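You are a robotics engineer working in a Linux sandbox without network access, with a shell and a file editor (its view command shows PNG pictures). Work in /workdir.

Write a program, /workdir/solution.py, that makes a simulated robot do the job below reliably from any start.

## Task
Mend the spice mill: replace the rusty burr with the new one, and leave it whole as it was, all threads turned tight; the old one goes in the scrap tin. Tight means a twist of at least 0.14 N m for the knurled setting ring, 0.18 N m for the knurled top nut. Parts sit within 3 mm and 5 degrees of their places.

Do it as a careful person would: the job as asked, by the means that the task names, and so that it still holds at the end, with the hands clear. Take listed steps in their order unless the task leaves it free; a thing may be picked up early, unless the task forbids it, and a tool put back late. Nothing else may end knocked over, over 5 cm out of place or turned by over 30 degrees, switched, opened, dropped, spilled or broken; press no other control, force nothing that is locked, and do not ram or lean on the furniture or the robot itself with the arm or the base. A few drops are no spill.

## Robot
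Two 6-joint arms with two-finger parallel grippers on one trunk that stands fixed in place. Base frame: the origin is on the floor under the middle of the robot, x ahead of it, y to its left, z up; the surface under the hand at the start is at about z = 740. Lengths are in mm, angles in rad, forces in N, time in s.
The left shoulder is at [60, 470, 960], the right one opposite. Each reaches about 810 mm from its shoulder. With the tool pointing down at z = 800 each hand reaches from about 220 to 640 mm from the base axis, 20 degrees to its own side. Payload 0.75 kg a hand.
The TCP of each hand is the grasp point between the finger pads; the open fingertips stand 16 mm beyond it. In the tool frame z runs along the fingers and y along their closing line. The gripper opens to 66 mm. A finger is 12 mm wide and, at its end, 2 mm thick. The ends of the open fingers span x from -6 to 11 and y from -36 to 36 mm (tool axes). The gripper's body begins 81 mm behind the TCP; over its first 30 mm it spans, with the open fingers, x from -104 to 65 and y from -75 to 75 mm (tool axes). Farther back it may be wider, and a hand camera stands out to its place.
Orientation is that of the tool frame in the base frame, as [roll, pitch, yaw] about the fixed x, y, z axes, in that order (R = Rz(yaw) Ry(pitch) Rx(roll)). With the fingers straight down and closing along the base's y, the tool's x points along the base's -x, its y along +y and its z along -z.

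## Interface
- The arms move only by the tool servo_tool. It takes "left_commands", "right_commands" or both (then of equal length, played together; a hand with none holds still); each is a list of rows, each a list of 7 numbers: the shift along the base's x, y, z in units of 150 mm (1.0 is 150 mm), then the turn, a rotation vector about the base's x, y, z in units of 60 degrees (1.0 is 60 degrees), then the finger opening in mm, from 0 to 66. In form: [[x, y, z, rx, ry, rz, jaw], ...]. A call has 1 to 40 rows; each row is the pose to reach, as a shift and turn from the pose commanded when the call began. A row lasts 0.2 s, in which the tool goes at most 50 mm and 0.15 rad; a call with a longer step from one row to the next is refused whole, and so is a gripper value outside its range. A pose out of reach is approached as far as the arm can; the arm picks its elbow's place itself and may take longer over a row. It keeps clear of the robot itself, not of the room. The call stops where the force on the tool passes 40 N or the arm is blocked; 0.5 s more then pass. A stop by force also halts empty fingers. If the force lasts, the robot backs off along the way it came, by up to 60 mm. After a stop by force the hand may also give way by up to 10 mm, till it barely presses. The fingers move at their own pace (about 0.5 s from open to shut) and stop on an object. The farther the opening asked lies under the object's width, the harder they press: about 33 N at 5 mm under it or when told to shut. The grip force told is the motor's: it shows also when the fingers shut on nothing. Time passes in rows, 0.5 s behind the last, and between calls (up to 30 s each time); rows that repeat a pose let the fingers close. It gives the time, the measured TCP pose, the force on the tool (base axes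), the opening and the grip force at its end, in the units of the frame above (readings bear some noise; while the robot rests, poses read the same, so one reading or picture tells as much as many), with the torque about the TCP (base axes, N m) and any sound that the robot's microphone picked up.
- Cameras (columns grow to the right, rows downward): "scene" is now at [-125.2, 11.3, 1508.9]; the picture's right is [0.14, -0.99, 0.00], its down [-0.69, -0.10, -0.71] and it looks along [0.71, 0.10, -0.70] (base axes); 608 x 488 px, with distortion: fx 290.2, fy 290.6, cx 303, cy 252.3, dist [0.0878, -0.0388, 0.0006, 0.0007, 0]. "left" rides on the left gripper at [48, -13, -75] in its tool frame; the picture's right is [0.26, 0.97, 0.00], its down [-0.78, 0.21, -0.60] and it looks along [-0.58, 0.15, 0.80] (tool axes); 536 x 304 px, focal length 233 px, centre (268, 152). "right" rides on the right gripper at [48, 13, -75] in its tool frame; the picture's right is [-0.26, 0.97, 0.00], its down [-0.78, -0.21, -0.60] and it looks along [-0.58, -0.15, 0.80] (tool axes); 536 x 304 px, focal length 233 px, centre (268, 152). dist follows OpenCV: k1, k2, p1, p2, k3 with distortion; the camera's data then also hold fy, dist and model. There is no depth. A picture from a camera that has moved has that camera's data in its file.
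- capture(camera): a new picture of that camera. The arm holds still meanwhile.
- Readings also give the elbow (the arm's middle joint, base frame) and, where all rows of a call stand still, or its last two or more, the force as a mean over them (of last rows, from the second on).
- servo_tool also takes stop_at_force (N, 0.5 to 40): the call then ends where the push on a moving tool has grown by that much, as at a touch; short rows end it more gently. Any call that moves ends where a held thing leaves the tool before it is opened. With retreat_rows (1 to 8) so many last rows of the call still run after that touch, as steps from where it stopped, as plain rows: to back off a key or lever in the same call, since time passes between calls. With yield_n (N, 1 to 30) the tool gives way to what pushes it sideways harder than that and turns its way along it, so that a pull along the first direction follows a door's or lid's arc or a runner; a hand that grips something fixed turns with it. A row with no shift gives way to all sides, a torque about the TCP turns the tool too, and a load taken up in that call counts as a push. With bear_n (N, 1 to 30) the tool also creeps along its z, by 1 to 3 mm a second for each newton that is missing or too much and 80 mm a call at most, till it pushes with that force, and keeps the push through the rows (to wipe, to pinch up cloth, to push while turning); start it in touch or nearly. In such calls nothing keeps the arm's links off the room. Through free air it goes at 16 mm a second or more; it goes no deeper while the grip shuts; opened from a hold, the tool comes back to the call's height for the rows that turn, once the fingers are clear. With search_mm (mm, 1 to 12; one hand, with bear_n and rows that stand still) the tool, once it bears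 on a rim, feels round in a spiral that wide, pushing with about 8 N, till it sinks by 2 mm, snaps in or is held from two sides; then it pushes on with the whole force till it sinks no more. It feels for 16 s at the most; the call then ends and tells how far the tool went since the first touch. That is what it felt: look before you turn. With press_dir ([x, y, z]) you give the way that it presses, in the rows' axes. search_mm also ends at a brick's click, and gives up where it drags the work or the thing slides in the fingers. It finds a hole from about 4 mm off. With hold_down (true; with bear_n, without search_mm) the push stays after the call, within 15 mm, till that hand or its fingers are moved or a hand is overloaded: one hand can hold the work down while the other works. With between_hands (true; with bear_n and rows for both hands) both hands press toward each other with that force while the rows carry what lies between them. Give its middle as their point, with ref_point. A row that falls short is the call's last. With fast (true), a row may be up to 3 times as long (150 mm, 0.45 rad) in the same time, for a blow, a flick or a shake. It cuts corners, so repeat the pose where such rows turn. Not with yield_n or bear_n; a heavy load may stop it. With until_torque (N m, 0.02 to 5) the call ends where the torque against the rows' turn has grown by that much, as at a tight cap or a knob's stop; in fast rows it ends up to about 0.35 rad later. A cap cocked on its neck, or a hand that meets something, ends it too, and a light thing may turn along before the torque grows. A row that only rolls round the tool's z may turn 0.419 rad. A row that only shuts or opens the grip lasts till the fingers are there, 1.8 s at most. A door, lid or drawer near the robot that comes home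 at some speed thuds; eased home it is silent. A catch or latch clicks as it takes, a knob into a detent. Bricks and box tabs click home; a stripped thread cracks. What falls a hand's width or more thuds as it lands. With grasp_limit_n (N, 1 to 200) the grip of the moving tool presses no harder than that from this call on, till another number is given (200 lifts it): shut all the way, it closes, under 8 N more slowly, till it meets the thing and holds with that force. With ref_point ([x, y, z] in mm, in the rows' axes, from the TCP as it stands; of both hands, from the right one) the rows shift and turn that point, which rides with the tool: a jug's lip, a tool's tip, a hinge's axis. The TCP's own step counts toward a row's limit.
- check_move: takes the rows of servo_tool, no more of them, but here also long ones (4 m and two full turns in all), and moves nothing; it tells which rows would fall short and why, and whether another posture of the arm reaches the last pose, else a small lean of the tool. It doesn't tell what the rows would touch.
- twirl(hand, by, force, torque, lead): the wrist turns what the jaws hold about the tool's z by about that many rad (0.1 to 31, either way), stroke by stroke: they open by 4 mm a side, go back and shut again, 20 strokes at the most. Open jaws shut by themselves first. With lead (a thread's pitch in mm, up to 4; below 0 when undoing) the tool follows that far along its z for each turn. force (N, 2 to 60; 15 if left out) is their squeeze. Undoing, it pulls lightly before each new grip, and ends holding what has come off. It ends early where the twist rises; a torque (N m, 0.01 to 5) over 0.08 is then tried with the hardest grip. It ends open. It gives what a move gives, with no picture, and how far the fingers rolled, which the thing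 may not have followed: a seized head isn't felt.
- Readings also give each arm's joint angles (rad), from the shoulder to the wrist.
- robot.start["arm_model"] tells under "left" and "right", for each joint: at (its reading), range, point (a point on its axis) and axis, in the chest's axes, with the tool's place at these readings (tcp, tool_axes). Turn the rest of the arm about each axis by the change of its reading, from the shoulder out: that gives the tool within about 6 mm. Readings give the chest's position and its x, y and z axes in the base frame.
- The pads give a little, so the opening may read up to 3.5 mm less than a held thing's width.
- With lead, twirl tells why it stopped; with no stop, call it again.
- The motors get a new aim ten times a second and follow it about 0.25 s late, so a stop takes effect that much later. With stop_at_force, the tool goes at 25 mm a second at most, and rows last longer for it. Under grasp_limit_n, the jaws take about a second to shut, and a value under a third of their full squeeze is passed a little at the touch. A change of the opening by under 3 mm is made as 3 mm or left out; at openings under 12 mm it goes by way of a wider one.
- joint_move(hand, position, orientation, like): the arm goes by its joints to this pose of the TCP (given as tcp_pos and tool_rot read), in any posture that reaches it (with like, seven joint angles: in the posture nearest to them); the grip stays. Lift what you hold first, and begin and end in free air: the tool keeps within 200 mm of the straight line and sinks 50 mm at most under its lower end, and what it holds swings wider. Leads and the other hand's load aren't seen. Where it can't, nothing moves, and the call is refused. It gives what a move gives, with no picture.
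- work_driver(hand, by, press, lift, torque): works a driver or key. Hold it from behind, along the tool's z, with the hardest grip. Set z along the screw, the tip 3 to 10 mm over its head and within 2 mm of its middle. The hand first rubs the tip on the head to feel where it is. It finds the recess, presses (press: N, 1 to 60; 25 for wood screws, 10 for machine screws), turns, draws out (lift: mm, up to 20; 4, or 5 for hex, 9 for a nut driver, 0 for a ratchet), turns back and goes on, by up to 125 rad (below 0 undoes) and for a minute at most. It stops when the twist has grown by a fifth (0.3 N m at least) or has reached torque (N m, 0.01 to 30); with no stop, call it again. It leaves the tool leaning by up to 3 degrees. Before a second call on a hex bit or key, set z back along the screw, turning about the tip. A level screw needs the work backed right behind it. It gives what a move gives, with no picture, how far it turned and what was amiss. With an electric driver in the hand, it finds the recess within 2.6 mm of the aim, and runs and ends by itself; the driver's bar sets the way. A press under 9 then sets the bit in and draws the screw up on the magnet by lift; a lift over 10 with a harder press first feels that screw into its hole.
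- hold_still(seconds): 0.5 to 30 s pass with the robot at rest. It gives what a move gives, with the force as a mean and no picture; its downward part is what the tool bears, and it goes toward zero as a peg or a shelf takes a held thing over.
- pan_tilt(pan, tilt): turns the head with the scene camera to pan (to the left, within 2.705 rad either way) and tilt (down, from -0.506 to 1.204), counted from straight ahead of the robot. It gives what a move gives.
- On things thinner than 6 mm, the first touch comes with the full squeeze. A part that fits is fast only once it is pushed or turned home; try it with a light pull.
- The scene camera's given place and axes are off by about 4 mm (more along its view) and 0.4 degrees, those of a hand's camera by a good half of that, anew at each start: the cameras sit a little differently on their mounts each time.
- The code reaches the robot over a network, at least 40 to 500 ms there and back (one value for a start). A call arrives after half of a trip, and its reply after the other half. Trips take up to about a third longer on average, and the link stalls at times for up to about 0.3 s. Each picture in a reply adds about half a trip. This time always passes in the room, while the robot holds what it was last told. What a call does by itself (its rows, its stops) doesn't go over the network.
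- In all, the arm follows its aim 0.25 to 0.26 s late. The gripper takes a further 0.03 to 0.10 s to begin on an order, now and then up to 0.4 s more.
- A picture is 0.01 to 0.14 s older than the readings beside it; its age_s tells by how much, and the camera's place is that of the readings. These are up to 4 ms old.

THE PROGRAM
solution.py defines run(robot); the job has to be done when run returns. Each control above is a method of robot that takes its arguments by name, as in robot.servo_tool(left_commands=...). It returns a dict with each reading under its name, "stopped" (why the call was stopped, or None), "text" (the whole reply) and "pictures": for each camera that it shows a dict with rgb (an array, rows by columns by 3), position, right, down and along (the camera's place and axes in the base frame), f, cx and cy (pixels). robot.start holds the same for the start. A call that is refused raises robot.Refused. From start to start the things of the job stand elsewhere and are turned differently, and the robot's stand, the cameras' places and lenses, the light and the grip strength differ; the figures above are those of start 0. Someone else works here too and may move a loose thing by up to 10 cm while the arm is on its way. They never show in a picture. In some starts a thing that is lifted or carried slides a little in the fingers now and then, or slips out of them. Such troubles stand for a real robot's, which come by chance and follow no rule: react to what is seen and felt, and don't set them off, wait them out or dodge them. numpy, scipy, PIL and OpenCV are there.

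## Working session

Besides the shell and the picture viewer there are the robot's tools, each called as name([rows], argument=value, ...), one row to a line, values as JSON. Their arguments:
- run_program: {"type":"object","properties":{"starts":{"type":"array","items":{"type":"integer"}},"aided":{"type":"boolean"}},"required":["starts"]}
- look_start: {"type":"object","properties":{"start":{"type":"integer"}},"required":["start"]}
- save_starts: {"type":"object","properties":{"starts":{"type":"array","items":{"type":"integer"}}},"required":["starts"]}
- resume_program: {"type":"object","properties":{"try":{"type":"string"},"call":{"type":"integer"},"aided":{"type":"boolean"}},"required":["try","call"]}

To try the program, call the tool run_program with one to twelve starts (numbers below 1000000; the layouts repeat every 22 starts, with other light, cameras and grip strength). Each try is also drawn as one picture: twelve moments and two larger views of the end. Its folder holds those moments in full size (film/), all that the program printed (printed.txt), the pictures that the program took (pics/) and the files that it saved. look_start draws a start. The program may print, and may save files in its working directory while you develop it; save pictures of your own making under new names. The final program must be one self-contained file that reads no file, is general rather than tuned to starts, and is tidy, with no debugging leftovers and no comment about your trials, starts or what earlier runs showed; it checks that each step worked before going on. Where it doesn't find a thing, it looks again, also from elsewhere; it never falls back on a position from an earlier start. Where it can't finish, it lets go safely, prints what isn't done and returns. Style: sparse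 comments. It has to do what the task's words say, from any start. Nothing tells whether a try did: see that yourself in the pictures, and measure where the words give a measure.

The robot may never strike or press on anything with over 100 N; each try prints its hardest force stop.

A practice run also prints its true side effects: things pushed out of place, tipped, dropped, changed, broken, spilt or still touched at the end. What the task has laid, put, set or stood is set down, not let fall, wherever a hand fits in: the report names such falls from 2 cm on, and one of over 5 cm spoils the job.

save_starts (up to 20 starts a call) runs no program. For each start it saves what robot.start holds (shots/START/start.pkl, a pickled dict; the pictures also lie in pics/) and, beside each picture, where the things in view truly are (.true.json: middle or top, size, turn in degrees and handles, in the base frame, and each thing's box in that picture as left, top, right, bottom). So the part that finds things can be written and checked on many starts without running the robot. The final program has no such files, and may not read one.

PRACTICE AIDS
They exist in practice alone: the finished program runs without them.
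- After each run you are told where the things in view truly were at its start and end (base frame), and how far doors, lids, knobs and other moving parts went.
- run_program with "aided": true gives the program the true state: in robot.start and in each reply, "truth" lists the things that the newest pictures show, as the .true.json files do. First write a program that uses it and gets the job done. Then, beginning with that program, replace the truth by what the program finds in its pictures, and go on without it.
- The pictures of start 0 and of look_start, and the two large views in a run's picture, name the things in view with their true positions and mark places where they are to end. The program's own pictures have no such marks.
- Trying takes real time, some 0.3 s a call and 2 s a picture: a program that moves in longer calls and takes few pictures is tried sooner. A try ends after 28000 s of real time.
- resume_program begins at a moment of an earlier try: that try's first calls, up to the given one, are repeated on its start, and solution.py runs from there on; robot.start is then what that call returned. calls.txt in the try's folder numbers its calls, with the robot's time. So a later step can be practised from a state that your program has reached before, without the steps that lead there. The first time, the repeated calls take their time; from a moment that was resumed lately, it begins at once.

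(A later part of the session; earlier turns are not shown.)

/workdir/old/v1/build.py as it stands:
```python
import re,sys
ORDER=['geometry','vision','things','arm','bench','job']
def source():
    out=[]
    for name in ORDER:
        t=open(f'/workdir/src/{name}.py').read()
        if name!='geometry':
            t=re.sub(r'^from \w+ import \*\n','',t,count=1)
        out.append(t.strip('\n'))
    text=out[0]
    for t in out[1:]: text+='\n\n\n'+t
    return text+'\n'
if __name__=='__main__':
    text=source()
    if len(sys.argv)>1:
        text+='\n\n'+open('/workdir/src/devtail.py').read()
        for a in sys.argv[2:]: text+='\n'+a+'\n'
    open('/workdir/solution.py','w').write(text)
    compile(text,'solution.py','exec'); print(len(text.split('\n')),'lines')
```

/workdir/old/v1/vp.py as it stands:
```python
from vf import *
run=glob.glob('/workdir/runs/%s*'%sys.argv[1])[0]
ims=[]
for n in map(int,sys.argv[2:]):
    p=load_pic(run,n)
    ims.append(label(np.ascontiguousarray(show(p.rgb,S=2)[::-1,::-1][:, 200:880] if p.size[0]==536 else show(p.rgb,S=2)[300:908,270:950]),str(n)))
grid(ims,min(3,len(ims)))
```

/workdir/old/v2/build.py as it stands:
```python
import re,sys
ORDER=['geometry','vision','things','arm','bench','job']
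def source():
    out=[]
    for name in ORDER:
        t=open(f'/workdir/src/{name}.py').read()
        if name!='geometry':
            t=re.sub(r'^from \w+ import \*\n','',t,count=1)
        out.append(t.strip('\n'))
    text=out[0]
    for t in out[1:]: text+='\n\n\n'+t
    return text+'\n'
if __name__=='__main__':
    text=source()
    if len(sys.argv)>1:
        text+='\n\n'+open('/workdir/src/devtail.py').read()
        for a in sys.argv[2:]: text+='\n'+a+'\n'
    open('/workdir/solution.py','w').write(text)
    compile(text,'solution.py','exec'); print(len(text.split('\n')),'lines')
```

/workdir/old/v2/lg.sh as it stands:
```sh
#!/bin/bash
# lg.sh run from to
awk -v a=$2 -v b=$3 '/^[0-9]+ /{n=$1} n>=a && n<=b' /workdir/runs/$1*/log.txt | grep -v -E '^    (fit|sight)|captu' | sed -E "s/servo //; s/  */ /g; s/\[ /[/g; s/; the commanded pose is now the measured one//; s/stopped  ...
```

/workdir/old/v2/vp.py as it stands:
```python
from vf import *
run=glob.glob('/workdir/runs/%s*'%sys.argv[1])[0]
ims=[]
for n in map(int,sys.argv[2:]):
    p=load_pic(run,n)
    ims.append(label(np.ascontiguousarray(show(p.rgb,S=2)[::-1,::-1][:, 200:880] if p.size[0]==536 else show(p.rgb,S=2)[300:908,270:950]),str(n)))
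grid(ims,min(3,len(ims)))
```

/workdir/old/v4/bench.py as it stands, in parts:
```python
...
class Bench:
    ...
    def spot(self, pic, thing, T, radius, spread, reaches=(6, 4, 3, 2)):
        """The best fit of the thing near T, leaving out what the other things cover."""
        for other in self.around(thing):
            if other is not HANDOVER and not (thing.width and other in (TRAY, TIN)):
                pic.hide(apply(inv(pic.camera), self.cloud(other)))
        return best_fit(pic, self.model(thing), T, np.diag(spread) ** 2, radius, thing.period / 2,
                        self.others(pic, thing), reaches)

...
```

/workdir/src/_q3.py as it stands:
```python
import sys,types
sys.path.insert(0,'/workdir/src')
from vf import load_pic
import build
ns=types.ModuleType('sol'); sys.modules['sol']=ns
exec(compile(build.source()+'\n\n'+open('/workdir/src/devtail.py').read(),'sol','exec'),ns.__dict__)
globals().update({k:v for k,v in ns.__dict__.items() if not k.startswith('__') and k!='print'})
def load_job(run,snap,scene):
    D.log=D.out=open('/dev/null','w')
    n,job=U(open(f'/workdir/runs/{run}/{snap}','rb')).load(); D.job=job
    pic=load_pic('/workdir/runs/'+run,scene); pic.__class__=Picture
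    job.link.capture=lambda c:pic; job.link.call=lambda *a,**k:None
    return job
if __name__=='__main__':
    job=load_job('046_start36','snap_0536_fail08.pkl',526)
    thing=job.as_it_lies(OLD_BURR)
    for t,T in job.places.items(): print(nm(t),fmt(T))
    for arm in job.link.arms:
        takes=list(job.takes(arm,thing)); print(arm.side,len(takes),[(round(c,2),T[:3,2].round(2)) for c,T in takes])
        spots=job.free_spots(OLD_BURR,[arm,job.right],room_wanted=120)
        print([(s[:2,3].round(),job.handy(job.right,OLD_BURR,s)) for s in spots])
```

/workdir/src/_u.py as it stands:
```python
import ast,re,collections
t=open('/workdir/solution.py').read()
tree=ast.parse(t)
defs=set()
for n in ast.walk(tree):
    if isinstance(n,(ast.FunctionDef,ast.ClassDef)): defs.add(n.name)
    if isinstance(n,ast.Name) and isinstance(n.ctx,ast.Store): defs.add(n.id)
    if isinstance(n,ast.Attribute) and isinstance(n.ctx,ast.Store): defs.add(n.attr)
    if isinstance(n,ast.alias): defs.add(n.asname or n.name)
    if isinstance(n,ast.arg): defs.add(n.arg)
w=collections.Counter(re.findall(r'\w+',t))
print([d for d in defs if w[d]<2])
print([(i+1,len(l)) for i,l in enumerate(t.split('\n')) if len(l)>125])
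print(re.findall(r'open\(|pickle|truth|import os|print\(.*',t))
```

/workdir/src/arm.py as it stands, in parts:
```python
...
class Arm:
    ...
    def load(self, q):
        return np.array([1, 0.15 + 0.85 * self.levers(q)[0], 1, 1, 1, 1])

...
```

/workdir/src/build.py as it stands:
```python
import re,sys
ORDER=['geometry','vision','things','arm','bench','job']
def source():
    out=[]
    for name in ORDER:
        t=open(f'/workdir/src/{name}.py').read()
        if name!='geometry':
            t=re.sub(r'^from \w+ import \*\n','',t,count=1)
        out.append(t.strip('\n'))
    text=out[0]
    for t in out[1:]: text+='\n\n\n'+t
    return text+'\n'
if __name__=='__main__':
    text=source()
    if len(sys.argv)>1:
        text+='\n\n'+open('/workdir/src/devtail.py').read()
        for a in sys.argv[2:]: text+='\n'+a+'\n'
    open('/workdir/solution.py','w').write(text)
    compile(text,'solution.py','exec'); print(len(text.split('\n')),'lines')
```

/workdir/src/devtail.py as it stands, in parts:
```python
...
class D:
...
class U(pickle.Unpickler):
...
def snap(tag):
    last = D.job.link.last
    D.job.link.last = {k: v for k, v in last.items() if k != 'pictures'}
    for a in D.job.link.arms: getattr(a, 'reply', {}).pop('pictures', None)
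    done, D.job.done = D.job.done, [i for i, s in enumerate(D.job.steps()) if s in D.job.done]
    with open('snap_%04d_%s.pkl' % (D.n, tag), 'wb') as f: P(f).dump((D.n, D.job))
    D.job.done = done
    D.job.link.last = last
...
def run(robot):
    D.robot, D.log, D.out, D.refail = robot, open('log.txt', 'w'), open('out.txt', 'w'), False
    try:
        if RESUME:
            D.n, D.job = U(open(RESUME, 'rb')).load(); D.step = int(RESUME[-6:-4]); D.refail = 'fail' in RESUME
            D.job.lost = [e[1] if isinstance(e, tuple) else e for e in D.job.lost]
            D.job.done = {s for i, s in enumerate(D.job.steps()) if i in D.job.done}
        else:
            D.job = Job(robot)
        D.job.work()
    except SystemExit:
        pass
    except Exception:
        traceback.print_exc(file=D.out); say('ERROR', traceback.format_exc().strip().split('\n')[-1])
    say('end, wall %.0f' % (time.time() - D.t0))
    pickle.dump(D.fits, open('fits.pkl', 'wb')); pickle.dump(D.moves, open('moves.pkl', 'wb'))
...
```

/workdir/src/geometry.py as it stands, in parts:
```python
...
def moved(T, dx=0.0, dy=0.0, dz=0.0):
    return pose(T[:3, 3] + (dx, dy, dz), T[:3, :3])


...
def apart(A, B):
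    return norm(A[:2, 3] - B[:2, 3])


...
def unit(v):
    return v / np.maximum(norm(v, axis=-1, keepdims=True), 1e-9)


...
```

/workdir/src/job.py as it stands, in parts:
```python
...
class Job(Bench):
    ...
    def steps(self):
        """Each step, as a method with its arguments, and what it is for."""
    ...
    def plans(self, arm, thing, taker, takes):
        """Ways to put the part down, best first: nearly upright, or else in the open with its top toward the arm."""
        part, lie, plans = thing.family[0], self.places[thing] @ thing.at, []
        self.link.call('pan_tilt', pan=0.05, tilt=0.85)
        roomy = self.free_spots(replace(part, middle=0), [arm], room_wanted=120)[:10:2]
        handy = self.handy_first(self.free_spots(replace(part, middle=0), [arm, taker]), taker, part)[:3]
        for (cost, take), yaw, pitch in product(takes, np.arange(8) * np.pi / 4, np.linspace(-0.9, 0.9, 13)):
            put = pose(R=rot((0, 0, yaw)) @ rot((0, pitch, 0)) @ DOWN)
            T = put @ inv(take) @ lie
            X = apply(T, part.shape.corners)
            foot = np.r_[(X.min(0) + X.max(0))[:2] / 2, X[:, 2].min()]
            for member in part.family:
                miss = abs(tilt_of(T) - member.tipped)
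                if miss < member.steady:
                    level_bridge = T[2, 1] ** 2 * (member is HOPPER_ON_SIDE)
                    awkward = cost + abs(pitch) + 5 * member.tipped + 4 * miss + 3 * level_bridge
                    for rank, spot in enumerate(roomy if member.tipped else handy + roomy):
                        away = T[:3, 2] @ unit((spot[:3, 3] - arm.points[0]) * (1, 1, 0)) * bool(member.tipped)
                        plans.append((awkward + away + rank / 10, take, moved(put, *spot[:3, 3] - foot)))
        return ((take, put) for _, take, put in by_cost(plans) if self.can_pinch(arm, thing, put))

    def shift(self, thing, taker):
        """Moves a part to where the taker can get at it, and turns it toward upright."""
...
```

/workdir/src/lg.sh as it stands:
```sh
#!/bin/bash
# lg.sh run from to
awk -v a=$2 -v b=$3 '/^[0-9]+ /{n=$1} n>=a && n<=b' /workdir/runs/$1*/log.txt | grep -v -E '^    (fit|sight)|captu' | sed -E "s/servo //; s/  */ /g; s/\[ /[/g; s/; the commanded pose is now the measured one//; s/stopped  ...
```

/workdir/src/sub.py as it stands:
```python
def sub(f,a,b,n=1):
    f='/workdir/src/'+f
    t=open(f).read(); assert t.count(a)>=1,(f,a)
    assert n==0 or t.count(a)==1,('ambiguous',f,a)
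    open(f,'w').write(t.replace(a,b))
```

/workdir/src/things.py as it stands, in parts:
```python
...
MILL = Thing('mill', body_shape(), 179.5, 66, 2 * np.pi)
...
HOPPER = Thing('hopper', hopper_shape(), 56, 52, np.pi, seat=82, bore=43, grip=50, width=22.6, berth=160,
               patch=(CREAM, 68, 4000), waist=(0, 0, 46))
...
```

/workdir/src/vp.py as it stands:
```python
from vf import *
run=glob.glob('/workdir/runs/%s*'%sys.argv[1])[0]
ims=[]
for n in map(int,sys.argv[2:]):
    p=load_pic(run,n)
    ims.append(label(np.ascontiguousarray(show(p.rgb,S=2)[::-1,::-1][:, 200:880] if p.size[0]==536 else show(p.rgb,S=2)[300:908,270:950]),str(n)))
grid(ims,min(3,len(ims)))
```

```bash
cd /workdir/src; cat > _e.py <<'E'
from sub import sub
sub('job.py','''                        away = T[:3, 2] @ unit((spot[:3, 3] - arm.points[0]) * (1, 1, 0))
                        crowded = max(5 - apart(moved(spot, *100 * T[:3, 2]), self.places[MILL]) / 40, 0)
                        plans.append((awkward + (away + crowded) * bool(member.tipped) + rank / 10, take,
                                      moved(put, *spot[:3, 3] - foot)))
''','''                        away = T[:3, 2] @ unit((spot[:3, 3] - arm.points[0]) * (1, 1, 0)) * bool(member.tipped)
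                        plans.append((awkward + away + rank / 10, take, moved(put, *spot[:3, 3] - foot)))
''')
E
python _e.py; cat > _mk.py <<'E'
from _q3 import *
import os
D.log=D.out=open('/dev/null','w')
D.n,D.job=U(open('/workdir/runs/059_start94/snap_0436_step11.pkl','rb')).load()
job=D.job
job.done={s for i,s in enumerate(job.steps()) if i in job.done}
job.lost=[HOPPER]
os.chdir('/workdir/tmp'); snap('fail11')
E
python _mk.py; ls ../tmp/*.pkl; cd ..; python src/build.py dev STOP=12 WALL=1200 "RESUME='/workdir/tmp/snap_0436_fail11.pkl'"; sed -n '/# Parts that lie badly/,/def carry/p' src/job.py
```

```text
../tmp/cal1.pkl
../tmp/fit1.pkl
../tmp/insp.pkl
../tmp/pp.pkl
../tmp/rec.pkl
../tmp/snap_0436_fail11.pkl
../tmp/tray.pkl
2068 lines
    # Parts that lie badly

    def can_pinch(self, arm, thing, tool):
        way = [tool] + [moved(tool @ BACK_OFF, dz=dz) for dz in (0, 50, 100, 150)]
        tips = apply(tool, [(4, side * (thing.width + SLACK) / 2, FINGERTIP) for side in (-1, 1)])
        return tips[:, 2].min() > TABLE and self.has_room(way, thing) and all(arm.reach(T) is not None for T in way[:2])

    def pinches(self, thing):
        """Kinds of pinch: an axis of the part, the spins round it, the offset from it, the hand's angles, its opening."""
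        (x, y, z), spins, angles = thing.waist, np.arange(48) * np.pi / 24, np.arange(-3.15, 3.1, 0.15)
        off_bridge = spins[abs(np.sin(spins)) < 0.8] if thing is HOPPER_ON_SIDE else spins
        yield thing.at @ pose((x, 0, z)), off_bridge, pose((0, y, 0)), angles, thing.width + SLACK + 4
        if thing is HOPPER_ON_SIDE:  # between its foot and its rim
            yield thing.at @ pose((0, 0, HOPPER.height / 2)), spins, pose((0, -31, 0), rot((np.pi / 2, 0, 0))), [0], OPEN
        if 2 * thing.radius < OPEN:
            yield pose((0, 0, thing.height / 2)), spins, HERE, angles, OPEN

    def takes(self, arm, thing, axis, spins, offset, angles):
        """For each angle, the cost and pose of the best such pinch."""
        for angle in angles:
            options = []
            for spin in spins:
                pinch = axis @ upright(0, 0, 0, spin) @ offset @ pose(R=rot((0, angle, 0)) @ DOWN)
                tool = self.places[thing] @ pinch @ pose(-PINCH)
                repeats = sum(norm(gap(tool, tried) * (1, 1, 1, 60, 60, 60)) < 20 for tried in self.tried)
                across = 0.5 * abs(np.sin(spin)) * bool(thing.period and not thing.tipped)
                if tool[2, 2] < -0.55:
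                    options.append((np.arccos(-tool[2, 2]) + 3 * abs(tool[2, 1]) + across + 2 * repeats, tool))
            yield from islice((option for option in by_cost(options) if self.can_pinch(arm, thing, option[1])), 1)

    def plans(self, arm, thing, taker, takes):
        """Ways to put the part down, best first: nearly upright, or else in the open with its top toward the arm."""
        part, lie, plans = thing.family[0], self.places[thing] @ thing.at, []
        self.link.call('pan_tilt', pan=0.05, tilt=0.85)
        roomy = self.free_spots(replace(part, middle=0), [arm], room_wanted=120)[:10:2]
        handy = self.handy_first(self.free_spots(replace(part, middle=0), [arm, taker]), taker, part)[:3]
        for (cost, take), yaw, pitch in product(takes, np.arange(8) * np.pi / 4, np.linspace(-0.9, 0.9, 13)):
            put = pose(R=rot((0, 0, yaw)) @ rot((0, pitch, 0)) @ DOWN)
            T = put @ inv(take) @ lie
            X = apply(T, part.shape.corners)
            foot = np.r_[(X.min(0) + X.max(0))[:2] / 2, X[:, 2].min()]
            for member in part.family:
                miss = abs(tilt_of(T) - member.tipped)
                if miss < member.steady:
                    level_bridge = T[2, 1] ** 2 * (member is HOPPER_ON_SIDE)
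                    awkward = cost + abs(pitch) + 5 * member.tipped + 4 * miss + 3 * level_bridge
                    for rank, spot in enumerate(roomy if member.tipped else handy + roomy):
                        away = T[:3, 2] @ unit((spot[:3, 3] - arm.points[0]) * (1, 1, 0)) * bool(member.tipped)
                        plans.append((awkward + away + rank / 10, take, moved(put, *spot[:3, 3] - foot)))
        return ((take, put) for _, take, put in by_cost(plans) if self.can_pinch(arm, thing, put))

    def shift(self, thing, taker):
        """Moves a part to where the taker can get at it, and turns it toward upright."""
        arms = sorted(self.link.arms, key=lambda arm: arm.distance(self.places[thing][:3, 3]) + 120 * (arm is not taker))
        self.rest(*arms)
        for (*pinch, jaw), arm in product(self.pinches(thing), arms):
            takes = list(self.takes(arm, thing, *pinch))
            if takes and (plan := next(self.plans(arm, thing, taker, takes), None)):
                self.carry(arm, thing, *plan, jaw)
                return self.search(thing)
        self.search(thing)
        raise Trouble(f'the hand cannot get at the {thing.name}')

    def carry(self, arm, thing, take, put, jaw):
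```

resume_program(try="059_start94", call=436, aided=true)

```text
start 94: the program ran to its end; ended at 854 s after 0 calls; force stops 0; side effects: none; picture: runs/061_start94/film.png
truly, at the start (base frame, mm): spice mill body middle [501.0, 172.0, 826.0], turned -133.0 degrees; new burr middle [481.0, -91.0, 761.0], turned -63.0 degrees; mill hopper middle [501.0, 172.0, 850.0], turned -133.0 degrees; mill crank middle [528.0, 201.0, 907.0], turned -133.0 degrees; knurled setting ring middle [501.0, 172.0, 884.0], turned -133.0 degrees; knurled top nut middle [501.0, 172.0, 910.0], turned -133.0 degrees; rusty burr middle [501.0, 172.0, 827.0], turned -133.0 degrees; scrap tin top [655.0, -135.0, 744.0], turned -90.0 degrees; spare part tray middle [481.0, -91.0, 746.0], turned -63.0 degrees
truly, at the end (base frame, mm): spice mill body middle [501.0, 172.0, 826.0], turned -133.0 degrees; new burr middle [501.0, 172.0, 827.0], turned -36.0 degrees; mill hopper middle [330.0, 323.0, 785.0], turned -113.0 degrees; mill crank middle [399.0, 484.0, 756.0], turned -99.0 degrees; knurled setting ring middle [322.0, 153.0, 746.0], turned 51.0 degrees; knurled top nut middle [310.0, -15.0, 749.0], turned 65.0 degrees; rusty burr middle [660.0, -132.0, 761.0], turned -172.0 degrees; scrap tin top [655.0, -135.0, 744.0], turned -90.0 degrees; small yellow t-shirt middle [612.0, 541.0, 774.0], its own corners (two of the hem, then the upper outer ends) [[612.0, 472.0, 742.0], [612.0, 529.0, 741.0], [706.0, 570.0, 741.0], [530.0, 482.0, 745.0]], the middle of its top edge [617.0, 632.0, 741.0], 21% lying open
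#436 853s PRINT Trying to fit the hopper: 'NoneType' object has no attribute 'Refused'.
#436 853s PRINT Trying to fit the hopper: 'NoneType' object has no attribute 'Refused'.
#436 853s PRINT Trying to fit the hopper: 'NoneType' object has no attribute 'Refused'.
#436 853s PRINT Trying to fit the hopper: 'NoneType' object has no attribute 'Refused'.
#436 853s PRINT Trying to fit the hopper: 'NoneType' object has no attribute 'Refused'.
#436 853s PRINT Trying to fit the hopper: 'NoneType' object has no attribute 'Refused'.
#436 853s PRINT Trying to fit the hopper: 'NoneType' object has no attribute 'Refused'.
#436 853s PRINT Trying to fit the hopper: 'NoneType' object has no attribute 'Refused'.
#436 853s PRINT Not done: fit the hopper; set the hopper straight; fit the setting ring; fit the crank; fit the top nut; set the crank straight.
```

```bash
cd /workdir; python src/build.py; python src/_u.py
```

```text
1884 lines
['run']
[]
["print(f'Left as it is: {fault}.')", "print(f'Trying to {name}: {trouble}.')", "print('Not done: ' + '; '.join(steps[step] for step in left) + '.' if left else 'The mill is mended.')"]
```

```bash
cd /workdir; python - <<'E'
import sys; sys.path.insert(0,'src')
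import os; os.chdir('src')
from sub import sub
sub('devtail.py','''            D.job.done = {s for i, s in enumerate(D.job.steps()) if i in D.job.done}
''','''            D.job.done = {s for i, s in enumerate(D.job.steps()) if i in D.job.done}
            if globals().get('LOST'): D.job.lost, D.refail = [globals()[LOST]], True
''')
E
python src/build.py dev STOP=12 WALL=1200 "LOST='HOPPER'" "RESUME='/workdir/runs/059_start94/snap_0436_step11.pkl'"; tail -5 solution.py
```

```text
2071 lines
WALL=1200

LOST='HOPPER'

RESUME='/workdir/runs/059_start94/snap_0436_step11.pkl'
```

resume_program(try="059_start94", call=436, aided=true)

```text
start 94: the program ran to its end; ended at 1253 s after 147 calls; force stops 0; side effects: none; picture: runs/062_start94/film.png
truly, at the start (base frame, mm): spice mill body middle [501.0, 172.0, 826.0], turned -133.0 degrees; new burr middle [481.0, -91.0, 761.0], turned -63.0 degrees; mill hopper middle [501.0, 172.0, 850.0], turned -133.0 degrees; mill crank middle [528.0, 201.0, 907.0], turned -133.0 degrees; knurled setting ring middle [501.0, 172.0, 884.0], turned -133.0 degrees; knurled top nut middle [501.0, 172.0, 910.0], turned -133.0 degrees; rusty burr middle [501.0, 172.0, 827.0], turned -133.0 degrees; scrap tin top [655.0, -135.0, 744.0], turned -90.0 degrees; spare part tray middle [481.0, -91.0, 746.0], turned -63.0 degrees
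truly, at the end (base frame, mm): spice mill body middle [501.0, 172.0, 826.0], turned -133.0 degrees; new burr middle [501.0, 172.0, 827.0], turned -36.0 degrees; mill hopper middle [502.0, 171.0, 850.0], turned 47.0 degrees; mill crank middle [399.0, 484.0, 756.0], turned -99.0 degrees; knurled setting ring middle [323.0, 156.0, 746.0], turned 51.0 degrees; knurled top nut middle [311.0, -14.0, 749.0], turned 66.0 degrees; rusty burr middle [660.0, -132.0, 761.0], turned -172.0 degrees; scrap tin top [655.0, -135.0, 744.0], turned -90.0 degrees; spare part tray middle [481.0, -91.0, 746.0], turned -63.0 degrees; small yellow t-shirt middle [612.0, 541.0, 774.0], its own corners (two of the hem, then the upper outer ends) [[612.0, 472.0, 742.0], [612.0, 529.0, 741.0], [706.0, 570.0, 741.0], [530.0, 482.0, 745.0]], the middle of its top edge [617.0, 632.0, 741.0], 21% lying open; spice mill leaflet middle [799.0, 172.0, 873.0], turned -84.0 degrees
#450 876s FOUND search hopper* [318.4 328.8 740.0] yaw 162.0 tilt 0.0 TRUE#450 [330.0, 323.0] foot 718.0 yaw -113.0 tilt 71
#455 915s FOUND shift left hopper* take [335. 328. 824.] [-0.31  0.09 -0.95] side 0.32 put [353.  44. 821.] [ 0.55  0.55 -0.62] tilt 90
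#468 941s PRINT Trying to fit the hopper: the hopper left the fingers.
#482 965s FOUND search hopper* [298.8 -78.4 740.0] yaw -171.0 tilt 0.0 TRUE#482 [306.0, -86.0] foot 711.0 yaw 108.0 tilt 71
#487 1003s FOUND shift right hopper* take [314. -74. 825.] [-0.33  0.   -0.94] side 0.32 put [ 390. -278.  820.] [-0.   -0.68 -0.73] tilt 90
#517 1058s FOUND search hopper* [401.1 -309.6 740.0] yaw -178.7 tilt 0.0 TRUE#517 [409.0, -317.0] foot 716.0 yaw 143.0 tilt 71
#522 1095s FOUND shift right hopper* take [ 379. -260.  800.] [ 0.81  0.02 -0.59] side -0.00 put [355.  20. 795.] [ 0.21 -0.21 -0.96] tilt 0
#553 1165s FOUND search hopper [391.5 49.5 740.0] yaw 123.4 tilt 0.0 TRUE#553 [397.0, 44.0] foot 740.0 yaw -57.0 tilt 0
```

```bash
cd /workdir; python src/build.py; python src/_u.py
```

```text
1884 lines
['run']
[]
["print(f'Left as it is: {fault}.')", "print(f'Trying to {name}: {trouble}.')", "print('Not done: ' + '; '.join(steps[step] for step in left) + '.' if left else 'The mill is mended.')"]
```

```bash
cd /workdir/src; ./lg.sh 062_start94 455 470 170; ./lg.sh 062_start94 487 506 170; ./lg.sh 060_start94 441 462 170; python vp.py 062_start94 458 476; tail -3 ../solution.py
```

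```text
 * #455 915s FOUND shift left hopper* take [335. 328. 824.] [-0.31 0.09 -0.95] side 0.32 put [353. 44. 821.] [0.55 0.55 -0.62] tilt 90
456 918.1 l 5 p [340.8 539.7 1051.9] j6 1.69 F [-1.7 0.7 -0.8] Tz -0.04 o 66.0
457 920.6 l 7 p [352.4 322.1 959.5] j6 1.70 F [-1.7 1.4 -0.7] Tz 0.02 o 66.0
458 922.5 l 5 p [352.7 321.8 878.8] j6 1.69 F [0.1 0.6 0.1] Tz 0.02 o 66.0
460 926.3 l 8 p [340.2 325.9 834.3] j6 1.68 F [0.6 0.5 0.6] Tz -0.03 o 66.0
461 927.8 l 3 p [337.5 326.1 827. ] j6 1.68 F [0.2 0. 0.6] Tz 0.01 o 66.0
462 929.3 l 3 p [334.8 327.3 825.5] j6 1.68 F [-1.7 0.5 -0.1] Tz 0.02 o 66.0
463 930.8 l 3 p [335.6 326.8 825.5] j6 1.68 F [-0.7 0.5 0. ] Tz 0.0 o 66.0
464 932.7 l 2 p [335.7 326.5 825.9] j6 1.68 F [-0.1 0.6 0.4] Tz -0.01 o 54.3
465 934.6 l 5 p [353.4 321.3 876.6] j6 1.69 F [-0.8 0. -3.4] Tz 0.01 o 54.3
466 936.8 l 6 p [352.5 321.6 1007.4] j6 1.71 F [-0.7 0. -3.3] Tz -0.03 o 54.3
467 940.3 l 12 p [352.3 49.5 1005.6] j6 1.85 F [-0.8 1.2 0.1] Tz -0.03 o 0.0 heard: thud STOP11: the held thing left the tool
 * #467 940s > heard: thud
 * #467 940s > STOP11: the held thing left the tool
468 941.4 anchor p [351.8 48.7 1004.6] j6 1.85 F [0.7 -4.4 1.6] Tz -0.02 o 0.0
 * #468 941s PRINT Trying to fit the hopper: the hopper left the fingers.
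469 942.9 l 2 p [351.4 48.2 1003.6] j6 1.85 F [1.8 -4.6 0.7] Tz 0.0 o 19.0
470 944.1 anchor p [350.9 47.6 1002.7] j6 1.85 F [-0.1 -3. -0.3] Tz 0.03 o 19.0
 * #487 1003s FOUND shift right hopper* take [314. -74. 825.] [-0.33 0. -0.94] side 0.32 put [390. -278. 820.] [-0. -0.68 -0.73] tilt 90
488 1008.3 r 14 p [333.2 -73.5 960.1] j6 0.81 F [-2.1 -3.4 -0.3] Tz -0.06 o 66.0
489 1010.4 r 5 p [333.6 -73.8 878.8] j6 0.87 F [0.4 -0.4 0.5] Tz -0.04 o 66.0
491 1014.2 r 8 p [318.2 -74. 833.1] j6 0.89 F [0.7 0.2 0.2] Tz -0.02 o 66.0
492 1015.8 r 3 p [315.8 -73.3 826.5] j6 0.89 F [1.6 0.9 0.3] Tz -0.03 o 66.0
493 1017.3 r 3 p [315.4 -73.2 824.5] j6 0.89 F [-1.7 -1.3 0.7] Tz -0.03 o 66.0
494 1018.8 r 2 p [314.7 -74. 824.6] j6 0.89 F [-0.6 -0.6 -1.1] Tz 0.03 o 54.1
495 1020.6 r 5 p [332.8 -74.3 875.4] j6 0.87 F [0.9 0.2 -3.9] Tz 0.02 o 54.1
496 1022.8 r 6 p [331.5 -75.6 1004.1] j6 0.78 F [-3. -2.8 -3.2] Tz 0.03 o 54.1
497 1025.2 r 8 p [389.5 -277.3 1006.4] j6 0.79 F [3. 2.2 -0.6] Tz -0.02 o 54.1
498 1028.0 r 9 p [390.2 -277.3 833.9] j6 0.56 F [-0.1 0.3 -0.5] Tz -0.02 o 54.1
499 1029.3 r 2 p [388.8 -278.4 831.8] j6 0.56 F [0.6 -0.6 -1. ] Tz -0.01 o 54.1
500 1030.6 r 2 p [388.7 -277.9 828.8] j6 0.56 F [-0.2 -0.6 -1.5] Tz -0.01 o 54.1
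501 1031.9 r 2 p [389. -277.6 826.1] j6 0.55 F [-0.2 0.1 -0.5] Tz -0.02 o 54.1
502 1033.2 r 2 p [388.9 -277.6 822. ] j6 0.55 F [-0.8 0.1 -1.9] Tz -0.01 o 54.1
503 1034.5 r 2 p [388.9 -277.5 818.6] j6 0.55 F [0. 0.2 -0.2] Tz -0.01 o 54.1
504 1035.8 r 2 p [388.9 -276.9 818.3] j6 0.55 F [-1.2 0.5 2.7] Tz -0.09 o 54.1
505 1037.3 r 3 p [389.7 -275.6 815.4] j6 0.53 F [0.5 2.2 3.7] Tz 0.01 o 53.8
506 1038.8 r 3 p [389.5 -276. 814.1] j6 0.53 F [-0.1 1.2 7.1] Tz -0.06 o 53.6
 * #441 862s FOUND shift left hopper* take [334. 326. 824.] [-0.31 0.1 -0.95] side 0.32 put [540. 344. 834.] [0. 0. -1.] tilt 90
442 864.9 l 5 p [340.1 540.6 1052.2] j6 1.70 F [-0.7 0.4 -0.3] Tz -0.04 o 66.0
443 867.2 l 7 p [349.6 321.8 961.9] j6 1.71 F [-2.3 1.6 -0.7] Tz 0.02 o 66.0
444 869.1 l 5 p [351.5 319.7 879.7] j6 1.70 F [-0.8 -0.4 1.9] Tz 0.02 o 66.0
446 872.7 l 7 p [339.6 324.6 834.5] j6 1.69 F [0.7 -0.9 1.8] Tz 0.01 o 66.0
447 874.3 l 3 p [337.9 324.5 826.7] j6 1.69 F [1.3 -0.8 0.8] Tz 0.0 o 66.0
448 875.8 l 3 p [336.3 325.1 825.2] j6 1.69 F [-1.1 1.5 0.1] Tz 0.01 o 66.0
449 877.8 l 2 p [336.4 324.6 825.5] j6 1.69 F [0.5 0.3 -0.5] Tz 0.03 o 54.1
450 879.7 l 5 p [353.7 318.5 875.7] j6 1.70 F [-0.7 0.7 -3.1] Tz 0.07 o 54.1
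451 881.9 l 6 p [353.7 317.9 1008. ] j6 1.72 F [-0.8 0.4 -3.4] Tz -0.03 o 54.1
452 884.0 l 6 p [541.2 343.8 1006. ] j6 1.85 F [-4.3 1.2 -3.7] Tz -0.05 o 54.1
453 886.5 l 8 p [539.2 342.9 847.9] j6 1.85 F [0. 0. -1.1] Tz -0.02 o 54.1
454 887.8 l 2 p [538.8 343.7 846.3] j6 1.85 F [2. -0.9 -4. ] Tz -0.02 o 54.1
455 889.0 l 2 p [539.8 343.4 845.6] j6 1.85 F [1.4 -0.3 -0.7] Tz -0.01 o 54.1
456 890.3 l 2 p [537.9 344.3 838.7] j6 1.85 F [-0.4 0.6 -1.2] Tz -0.03 o 54.1
457 891.6 l 2 p [538.4 344.1 838.2] j6 1.85 F [-1.8 -0.2 -2. ] Tz 0.02 o 54.1
458 892.9 l 2 p [539.6 343.6 833.4] j6 1.85 F [0.2 0. 1.8] Tz 0.01 o 54.1
459 894.4 l 2 p [540.1 342.4 833. ] j6 1.85 F [0.4 -1.2 3.8] Tz 0.06 o 53.8
460 895.9 l 3 p [540.2 342.1 832.8] j6 1.85 F [-0.2 -0.5 8.2] Tz -0.01 o 53.8
461 897.3 l 2 p [539.3 342.3 833.2] j6 1.85 F [-1.8 0.5 0.3] Tz 0.0 o 65.8
462 899.3 l 5 p [539.8 342.3 888.4] j6 1.85 F [-0.7 -0.3 -1.4] Tz 0.02 o 65.8

def run(robot):
    Job(robot).work()Traceback (most recent call last):
  File "/workdir/src/vp.py", line 5, in <module>
    p=load_pic(run,n)
  File "/workdir/src/vf.py", line 6, in load_pic
    f=files[calls.index(n)-len(calls)]
            ~~~~~~~~~~~^^^
ValueError: 458 is not in list
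```

run_program(starts=[204,205,206,207,208,209,210,211,212,213])

```text
start 204: the program ran to its end; ended at 1467 s after 741 calls; force stops 0; side effects: none; picture: runs/063_start204/film.png
truly, at the start (base frame, mm): spice mill body middle [501.0, 172.0, 826.0], turned -133.0 degrees; new burr middle [481.0, -91.0, 761.0], turned -63.0 degrees; mill hopper middle [501.0, 172.0, 850.0], turned -133.0 degrees; mill crank middle [528.0, 201.0, 907.0], turned -133.0 degrees; knurled setting ring middle [501.0, 172.0, 884.0], turned -133.0 degrees; knurled top nut middle [501.0, 172.0, 910.0], turned -133.0 degrees; rusty burr middle [501.0, 172.0, 827.0], turned -133.0 degrees; scrap tin top [655.0, -135.0, 744.0], turned -90.0 degrees; spare part tray middle [481.0, -91.0, 746.0], turned -63.0 degrees
truly, at the end (base frame, mm): spice mill body middle [500.0, 172.0, 826.0], turned -133.0 degrees; new burr middle [500.0, 171.0, 827.0], turned -27.0 degrees; mill hopper middle [500.0, 171.0, 850.0], turned -134.0 degrees; mill crank middle [527.0, 201.0, 907.0], turned -133.0 degrees; knurled setting ring middle [501.0, 171.0, 884.0], turned 2.0 degrees; knurled top nut middle [501.0, 171.0, 910.0], turned 115.0 degrees; rusty burr middle [660.0, -134.0, 761.0], turned 175.0 degrees; scrap tin top [655.0, -135.0, 744.0], turned -90.0 degrees; small yellow t-shirt middle [612.0, 541.0, 774.0], its own corners (two of the hem, then the upper outer ends) [[612.0, 472.0, 742.0], [612.0, 529.0, 741.0], [706.0, 570.0, 741.0], [530.0, 482.0, 745.0]], the middle of its top edge [617.0, 632.0, 741.0], 21% lying open
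The mill is mended.

start 205: the program ran to its end; ended at 1422 s after 766 calls; force stops 0; side effects: none; picture: runs/063_start205/film.png
truly, at the start (base frame, mm): spice mill body middle [392.0, 25.0, 826.0], turned -93.0 degrees; new burr middle [421.0, -158.0, 761.0], turned -101.0 degrees; mill hopper middle [393.0, 25.0, 850.0], turned -93.0 degrees; mill crank middle [395.0, 65.0, 907.0], turned -93.0 degrees; knurled setting ring middle [393.0, 25.0, 884.0], turned -93.0 degrees; knurled top nut middle [393.0, 25.0, 910.0], turned -93.0 degrees; rusty burr middle [393.0, 25.0, 827.0], turned -93.0 degrees; scrap tin top [598.0, -180.0, 744.0], turned -112.0 degrees; spare part tray middle [421.0, -158.0, 746.0], turned -101.0 degrees
truly, at the end (base frame, mm): spice mill body middle [392.0, 27.0, 826.0], turned -92.0 degrees; new burr middle [392.0, 27.0, 827.0], turned 173.0 degrees; mill hopper middle [392.0, 27.0, 850.0], turned -92.0 degrees; mill crank middle [394.0, 67.0, 907.0], turned -92.0 degrees; knurled setting ring middle [393.0, 27.0, 884.0], turned 52.0 degrees; knurled top nut middle [393.0, 27.0, 910.0], turned 156.0 degrees; rusty burr middle [603.0, -178.0, 761.0], turned -127.0 degrees; scrap tin top [599.0, -180.0, 744.0], turned -112.0 degrees; small yellow t-shirt middle [562.0, 491.0, 774.0], its own corners (two of the hem, then the upper outer ends) [[562.0, 422.0, 742.0], [562.0, 479.0, 741.0], [656.0, 520.0, 741.0], [480.0, 432.0, 745.0]], the middle of its top edge [567.0, 582.0, 741.0], 21% lying open; spare part tray middle [422.0, -157.0, 746.0], turned -101.0 degrees
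The mill is mended.

start 206: the program ran to its end; ended at 1427 s after 815 calls; force stops 0; side effects: none; picture: runs/063_start206/film.png
truly, at the start (base frame, mm): spice mill body middle [523.0, 166.0, 826.0], turned -109.0 degrees; new burr middle [409.0, -59.0, 761.0], turned -99.0 degrees; mill hopper middle [523.0, 166.0, 850.0], turned -109.0 degrees; mill crank middle [537.0, 203.0, 907.0], turned -109.0 degrees; knurled setting ring middle [523.0, 166.0, 884.0], turned -109.0 degrees; knurled top nut middle [523.0, 166.0, 910.0], turned -109.0 degrees; rusty burr middle [523.0, 166.0, 827.0], turned -109.0 degrees; scrap tin top [606.0, -135.0, 744.0], turned -103.0 degrees; spare part tray middle [409.0, -59.0, 746.0], turned -99.0 degrees
truly, at the end (base frame, mm): spice mill body middle [522.0, 166.0, 826.0], turned -110.0 degrees; new burr middle [523.0, 165.0, 827.0], turned -80.0 degrees; mill hopper middle [523.0, 165.0, 850.0], turned -110.0 degrees; mill crank middle [536.0, 203.0, 907.0], turned -109.0 degrees; knurled setting ring middle [523.0, 165.0, 884.0], turned 28.0 degrees; knurled top nut middle [523.0, 165.0, 910.0], turned 140.0 degrees; rusty burr middle [610.0, -132.0, 761.0], turned -144.0 degrees; scrap tin top [606.0, -135.0, 744.0], turned -103.0 degrees; small yellow t-shirt middle [562.0, 541.0, 774.0], its own corners (two of the hem, then the upper outer ends) [[562.0, 472.0, 742.0], [562.0, 529.0, 741.0], [656.0, 570.0, 741.0], [480.0, 482.0, 745.0]], the middle of its top edge [567.0, 632.0, 741.0], 21% lying open
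Trying to put the rusty burr in the scrap tin: the rusty burr left the fingers.
The mill is mended.

start 207: the program ran to its end; ended at 1689 s after 843 calls; force stops 0; side effects: none; picture: runs/063_start207/film.png
truly, at the start (base frame, mm): spice mill body middle [469.0, 118.0, 826.0], turned -95.0 degrees; new burr middle [454.0, -152.0, 761.0], turned -109.0 degrees; mill hopper middle [470.0, 118.0, 850.0], turned -95.0 degrees; mill crank middle [473.0, 158.0, 907.0], turned -95.0 degrees; knurled setting ring middle [470.0, 118.0, 884.0], turned -95.0 degrees; knurled top nut middle [470.0, 118.0, 910.0], turned -95.0 degrees; rusty burr middle [470.0, 118.0, 827.0], turned -95.0 degrees; scrap tin top [671.0, -146.0, 744.0], turned -92.0 degrees; spare part tray middle [454.0, -152.0, 746.0], turned -109.0 degrees
truly, at the end (base frame, mm): spice mill body middle [465.0, 116.0, 826.0], turned -100.0 degrees; new burr middle [465.0, 116.0, 827.0], turned -157.0 degrees; mill hopper middle [465.0, 116.0, 850.0], turned -100.0 degrees; mill crank middle [472.0, 155.0, 907.0], turned -100.0 degrees; knurled setting ring middle [465.0, 115.0, 884.0], turned 34.0 degrees; knurled top nut middle [465.0, 115.0, 910.0], turned 54.0 degrees; rusty burr middle [673.0, -141.0, 761.0], turned -176.0 degrees; scrap tin top [671.0, -146.0, 744.0], turned -92.0 degrees; small yellow t-shirt middle [612.0, 491.0, 774.0], its own corners (two of the hem, then the upper outer ends) [[612.0, 422.0, 742.0], [612.0, 479.0, 741.0], [706.0, 520.0, 741.0], [530.0, 432.0, 745.0]], the middle of its top edge [617.0, 582.0, 741.0], 21% lying open; spare part tray middle [453.0, -152.0, 746.0], turned -109.0 degrees
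The mill is mended.

start 208: the program ran to its end; ended at 1428 s after 751 calls; force stops 0; side effects: none; picture: runs/063_start208/film.png
truly, at the start (base frame, mm): spice mill body middle [455.0, 133.0, 826.0], turned -97.0 degrees; new burr middle [481.0, -171.0, 761.0], turned -72.0 degrees; mill hopper middle [456.0, 133.0, 850.0], turned -97.0 degrees; mill crank middle [461.0, 173.0, 907.0], turned -97.0 degrees; knurled setting ring middle [456.0, 133.0, 884.0], turned -97.0 degrees; knurled top nut middle [456.0, 133.0, 910.0], turned -97.0 degrees; rusty burr middle [456.0, 133.0, 827.0], turned -97.0 degrees; scrap tin top [688.0, -143.0, 744.0], turned -106.0 degrees; spare part tray middle [481.0, -171.0, 746.0], turned -72.0 degrees; small yellow t-shirt middle [612.0, 491.0, 774.0], its own corners (two of the hem, then the upper outer ends) [[612.0, 422.0, 742.0], [612.0, 479.0, 741.0], [706.0, 520.0, 741.0], [530.0, 432.0, 745.0]], the middle of its top edge [617.0, 582.0, 741.0], 21% lying open
truly, at the end (base frame, mm): spice mill body middle [455.0, 133.0, 826.0], turned -97.0 degrees; new burr middle [455.0, 133.0, 827.0], turned -74.0 degrees; mill hopper middle [455.0, 133.0, 850.0], turned -94.0 degrees; mill crank middle [459.0, 173.0, 907.0], turned -95.0 degrees; knurled setting ring middle [455.0, 133.0, 884.0], turned 66.0 degrees; knurled top nut middle [455.0, 133.0, 910.0], turned -144.0 degrees; rusty burr middle [689.0, -143.0, 761.0], turned -161.0 degrees; scrap tin top [688.0, -143.0, 744.0], turned -106.0 degrees; small yellow t-shirt middle [612.0, 491.0, 774.0], its own corners (two of the hem, then the upper outer ends) [[612.0, 422.0, 742.0], [612.0, 479.0, 741.0], [706.0, 520.0, 741.0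], [530.0, 432.0, 745.0]], the middle of its top edge [617.0, 582.0, 741.0], 21% lying open; spare part tray middle [481.0, -171.0, 746.0], turned -72.0 degrees
Trying to fetch the new burr: the new burr left the fingers.
The mill is mended.

start 209: the program ran to its end; ended at 1580 s after 807 calls; force stops 0; side effects: none; picture: runs/063_start209/film.png
truly, at the start (base frame, mm): spice mill body middle [453.0, 125.0, 826.0], turned -142.0 degrees; new burr middle [456.0, -36.0, 761.0], turned -89.0 degrees; mill hopper middle [453.0, 124.0, 850.0], turned -142.0 degrees; mill crank middle [485.0, 149.0, 907.0], turned -142.0 degrees; knurled setting ring middle [453.0, 124.0, 884.0], turned -142.0 degrees; knurled top nut middle [453.0, 124.0, 910.0], turned -142.0 degrees; rusty burr middle [453.0, 124.0, 827.0], turned -142.0 degrees; scrap tin top [604.0, -131.0, 744.0], turned -72.0 degrees; spare part tray middle [456.0, -36.0, 746.0], turned -89.0 degrees
truly, at the end (base frame, mm): spice mill body middle [453.0, 124.0, 826.0], turned -142.0 degrees; new burr middle [453.0, 124.0, 827.0], turned -169.0 degrees; mill hopper middle [453.0, 123.0, 850.0], turned -141.0 degrees; mill crank middle [484.0, 149.0, 907.0], turned -141.0 degrees; knurled setting ring middle [453.0, 124.0, 884.0], turned 33.0 degrees; knurled top nut middle [453.0, 124.0, 910.0], turned -62.0 degrees; rusty burr middle [605.0, -131.0, 761.0], turned 166.0 degrees; scrap tin top [604.0, -131.0, 744.0], turned -72.0 degrees; small yellow t-shirt middle [562.0, 541.0, 774.0], its own corners (two of the hem, then the upper outer ends) [[562.0, 472.0, 742.0], [562.0, 529.0, 741.0], [656.0, 570.0, 741.0], [480.0, 482.0, 745.0]], the middle of its top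 edge [567.0, 632.0, 741.0], 21% lying open
Trying to fit the setting ring: the setting ring does not go down the spindle.
The mill is mended.

start 210: the program ran to its end; ended at 1271 s after 753 calls; force stops 0; side effects: none; picture: runs/063_start210/film.png
truly, at the start (base frame, mm): spice mill body middle [415.0, 60.0, 826.0], turned -89.0 degrees; new burr middle [459.0, -180.0, 761.0], turned -69.0 degrees; mill hopper middle [415.0, 60.0, 850.0], turned -89.0 degrees; mill crank middle [415.0, 100.0, 907.0], turned -89.0 degrees; knurled setting ring middle [415.0, 60.0, 884.0], turned -89.0 degrees; knurled top nut middle [415.0, 60.0, 910.0], turned -89.0 degrees; rusty burr middle [415.0, 60.0, 827.0], turned -89.0 degrees; scrap tin top [638.0, -194.0, 744.0], turned -114.0 degrees; spare part tray middle [459.0, -180.0, 746.0], turned -69.0 degrees
truly, at the end (base frame, mm): spice mill body middle [416.0, 62.0, 826.0], turned -86.0 degrees; new burr middle [416.0, 62.0, 827.0], turned -34.0 degrees; mill hopper middle [416.0, 62.0, 850.0], turned -87.0 degrees; mill crank middle [413.0, 102.0, 907.0], turned -86.0 degrees; knurled setting ring middle [416.0, 62.0, 884.0], turned 29.0 degrees; knurled top nut middle [416.0, 62.0, 910.0], turned 165.0 degrees; rusty burr middle [639.0, -192.0, 761.0], turned -150.0 degrees; scrap tin top [638.0, -194.0, 744.0], turned -114.0 degrees; small yellow t-shirt middle [562.0, 441.0, 774.0], its own corners (two of the hem, then the upper outer ends) [[562.0, 372.0, 742.0], [562.0, 429.0, 741.0], [656.0, 470.0, 741.0], [480.0, 382.0, 745.0]], the middle of its top edge [567.0, 532.0, 741.0], 21% lying open; spare part tray middle [460.0, -180.0, 746.0], turned -69.0 degrees
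The mill is mended.

start 211: the program ran to its end; ended at 1583 s after 875 calls; force stops 0; side effects: none; picture: runs/063_start211/film.png
truly, at the start (base frame, mm): spice mill body middle [484.0, 169.0, 826.0], turned -56.0 degrees; new burr middle [444.0, -88.0, 761.0], turned -86.0 degrees; mill hopper middle [485.0, 170.0, 850.0], turned -56.0 degrees; mill crank middle [463.0, 203.0, 907.0], turned -56.0 degrees; knurled setting ring middle [485.0, 170.0, 884.0], turned -56.0 degrees; knurled top nut middle [485.0, 170.0, 910.0], turned -56.0 degrees; rusty burr middle [485.0, 170.0, 827.0], turned -56.0 degrees; scrap tin top [621.0, -165.0, 744.0], turned -79.0 degrees; spare part tray middle [444.0, -88.0, 746.0], turned -86.0 degrees; small yellow t-shirt middle [562.0, 491.0, 774.0], its own corners (two of the hem, then the upper outer ends) [[562.0, 422.0, 742.0], [562.0, 479.0, 741.0], [656.0, 520.0, 741.0], [480.0, 432.0, 745.0]], the middle of its top edge [567.0, 582.0, 741.0], 21% lying open
truly, at the end (base frame, mm): spice mill body middle [484.0, 169.0, 826.0], turned -57.0 degrees; new burr middle [484.0, 169.0, 827.0], turned -55.0 degrees; mill hopper middle [484.0, 170.0, 850.0], turned 123.0 degrees; mill crank middle [462.0, 203.0, 907.0], turned -56.0 degrees; knurled setting ring middle [484.0, 170.0, 884.0], turned 104.0 degrees; knurled top nut middle [484.0, 170.0, 910.0], turned -128.0 degrees; rusty burr middle [625.0, -163.0, 761.0], turned -115.0 degrees; scrap tin top [621.0, -165.0, 744.0], turned -79.0 degrees; small yellow t-shirt middle [562.0, 491.0, 774.0], its own corners (two of the hem, then the upper outer ends) [[562.0, 422.0, 742.0], [562.0, 479.0, 741.0], [656.0, 520.0, 741.0], [480.0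, 432.0, 745.0]], the middle of its top edge [567.0, 582.0, 741.0], 21% lying open
Trying to fit the crank: the crank left the fingers.
Trying to fit the crank: the crank left the fingers.
The mill is mended.

start 212: the program ran to its end; ended at 3616 s after 2008 calls; force stops 0; side effects: none; picture: runs/063_start212/film.png
truly, at the start (base frame, mm): spice mill body middle [455.0, 67.0, 826.0], turned -147.0 degrees; new burr middle [397.0, -139.0, 761.0], turned -56.0 degrees; mill hopper middle [455.0, 67.0, 850.0], turned -147.0 degrees; mill crank middle [489.0, 88.0, 907.0], turned -147.0 degrees; knurled setting ring middle [455.0, 67.0, 884.0], turned -147.0 degrees; knurled top nut middle [455.0, 67.0, 910.0], turned -147.0 degrees; rusty burr middle [455.0, 67.0, 827.0], turned -147.0 degrees; scrap tin top [617.0, -221.0, 744.0], turned -89.0 degrees; spare part tray middle [397.0, -139.0, 746.0], turned -56.0 degrees; scrap tin middle [617.0, -221.0, 755.0], turned -89.0 degrees
truly, at the end (base frame, mm): spice mill body middle [453.0, 67.0, 826.0], turned -149.0 degrees; new burr middle [453.0, 66.0, 827.0], turned -142.0 degrees; mill hopper middle [453.0, 66.0, 850.0], turned -149.0 degrees; mill crank middle [487.0, 87.0, 907.0], turned -148.0 degrees; knurled setting ring middle [453.0, 66.0, 884.0], turned -129.0 degrees; knurled top nut middle [453.0, 66.0, 910.0], turned -45.0 degrees; rusty burr middle [619.0, -221.0, 761.0], turned 136.0 degrees; scrap tin top [617.0, -221.0, 744.0], turned -89.0 degrees; small yellow t-shirt middle [562.0, 441.0, 774.0], its own corners (two of the hem, then the upper outer ends) [[562.0, 372.0, 742.0], [562.0, 429.0, 741.0], [656.0, 470.0, 741.0], [480.0, 382.0, 745.0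]], the middle of its top edge [567.0, 532.0, 741.0], 21% lying open; spare part tray middle [397.0, -139.0, 746.0], turned -56.0 degrees
Trying to put the rusty burr in the scrap tin: the rusty burr left the fingers.
Trying to set the crank straight: the hopper seems to be turned.
Trying to set the crank straight: the hopper seems to be turned.
Trying to fit the crank: the crank left the fingers.
The mill is mended.

start 213: the program ran to its end; ended at 1388 s after 830 calls; force stops 0; side effects: none; picture: runs/063_start213/film.png
truly, at the start (base frame, mm): spice mill body middle [494.0, 123.0, 826.0], turned -161.0 degrees; new burr middle [497.0, -163.0, 761.0], turned -68.0 degrees; mill hopper middle [495.0, 123.0, 850.0], turned -161.0 degrees; mill crank middle [532.0, 136.0, 907.0], turned -161.0 degrees; knurled setting ring middle [495.0, 123.0, 884.0], turned -161.0 degrees; knurled top nut middle [495.0, 123.0, 910.0], turned -161.0 degrees; scrap tin top [708.0, -211.0, 744.0], turned -82.0 degrees; spare part tray middle [497.0, -163.0, 746.0], turned -68.0 degrees
truly, at the end (base frame, mm): spice mill body middle [493.0, 122.0, 826.0], turned -162.0 degrees; mill hopper middle [493.0, 121.0, 850.0], turned -162.0 degrees; mill crank middle [531.0, 135.0, 907.0], turned -162.0 degrees; knurled setting ring middle [493.0, 122.0, 884.0], turned 2.0 degrees; knurled top nut middle [493.0, 122.0, 910.0], turned 123.0 degrees; rusty burr middle [710.0, -211.0, 761.0], turned 160.0 degrees; scrap tin top [708.0, -211.0, 744.0], turned -82.0 degrees; spare part tray middle [497.0, -163.0, 746.0], turned -68.0 degrees; small yellow t-shirt middle [662.0, 441.0, 774.0], its own corners (two of the hem, then the upper outer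 ends) [[662.0, 372.0, 742.0], [662.0, 429.0, 741.0], [756.0, 470.0, 741.0], [580.0, 382.0, 745.0]], the middle of its top edge [667.0, 532.0, 741.0], 21% lying open
The mill is mended.
```

```bash
cd /workdir; cp solution.py old/final_c.py; ls runs | tail -10
```

```text
063_start204
063_start205
063_start206
063_start207
063_start208
063_start209
063_start210
063_start211
063_start212
063_start213
```

```bash
cd /workdir; cmp solution.py old/final_c.py && echo same; ls runs/063_start213 runs/063_start213/film; tail -25 runs/063_start213/calls.txt | cut -c1-220
```

```text
same
runs/063_start213:
calls.txt
film
film.png
pics
printed.txt
solution.py

runs/063_start213/film:
00_0s.png
01_34s.png
02_100s.png
03_152s.png
04_241s.png
05_359s.png
06_544s.png
07_649s.png
08_761s.png
09_945s.png
10_1166s.png
11_1388s.png
806 1351.6 s servo_tool
807 1352.6 s servo_tool
808 1353.5 s servo_tool
809 1354.3 s servo_tool
810 1355.1 s servo_tool
811 1356.2 s servo_tool
812 1357.0 s servo_tool
813 1358.2 s servo_tool
814 1359.5 s servo_tool
815 1361.3 s servo_tool
816 1363.0 s servo_tool
817 1363.1 s capture
818 1366.0 s servo_tool
819 1367.0 s servo_tool
820 1367.2 s capture
821 1376.4 s servo_tool
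822 1378.0 s servo_tool
823 1379.7 s servo_tool
824 1379.8 s capture
825 1380.8 s servo_tool
826 1382.2 s servo_tool
827 1383.0 s servo_tool
828 1386.3 s servo_tool
829 1387.1 s servo_tool
830 1388.0 s servo_tool
```

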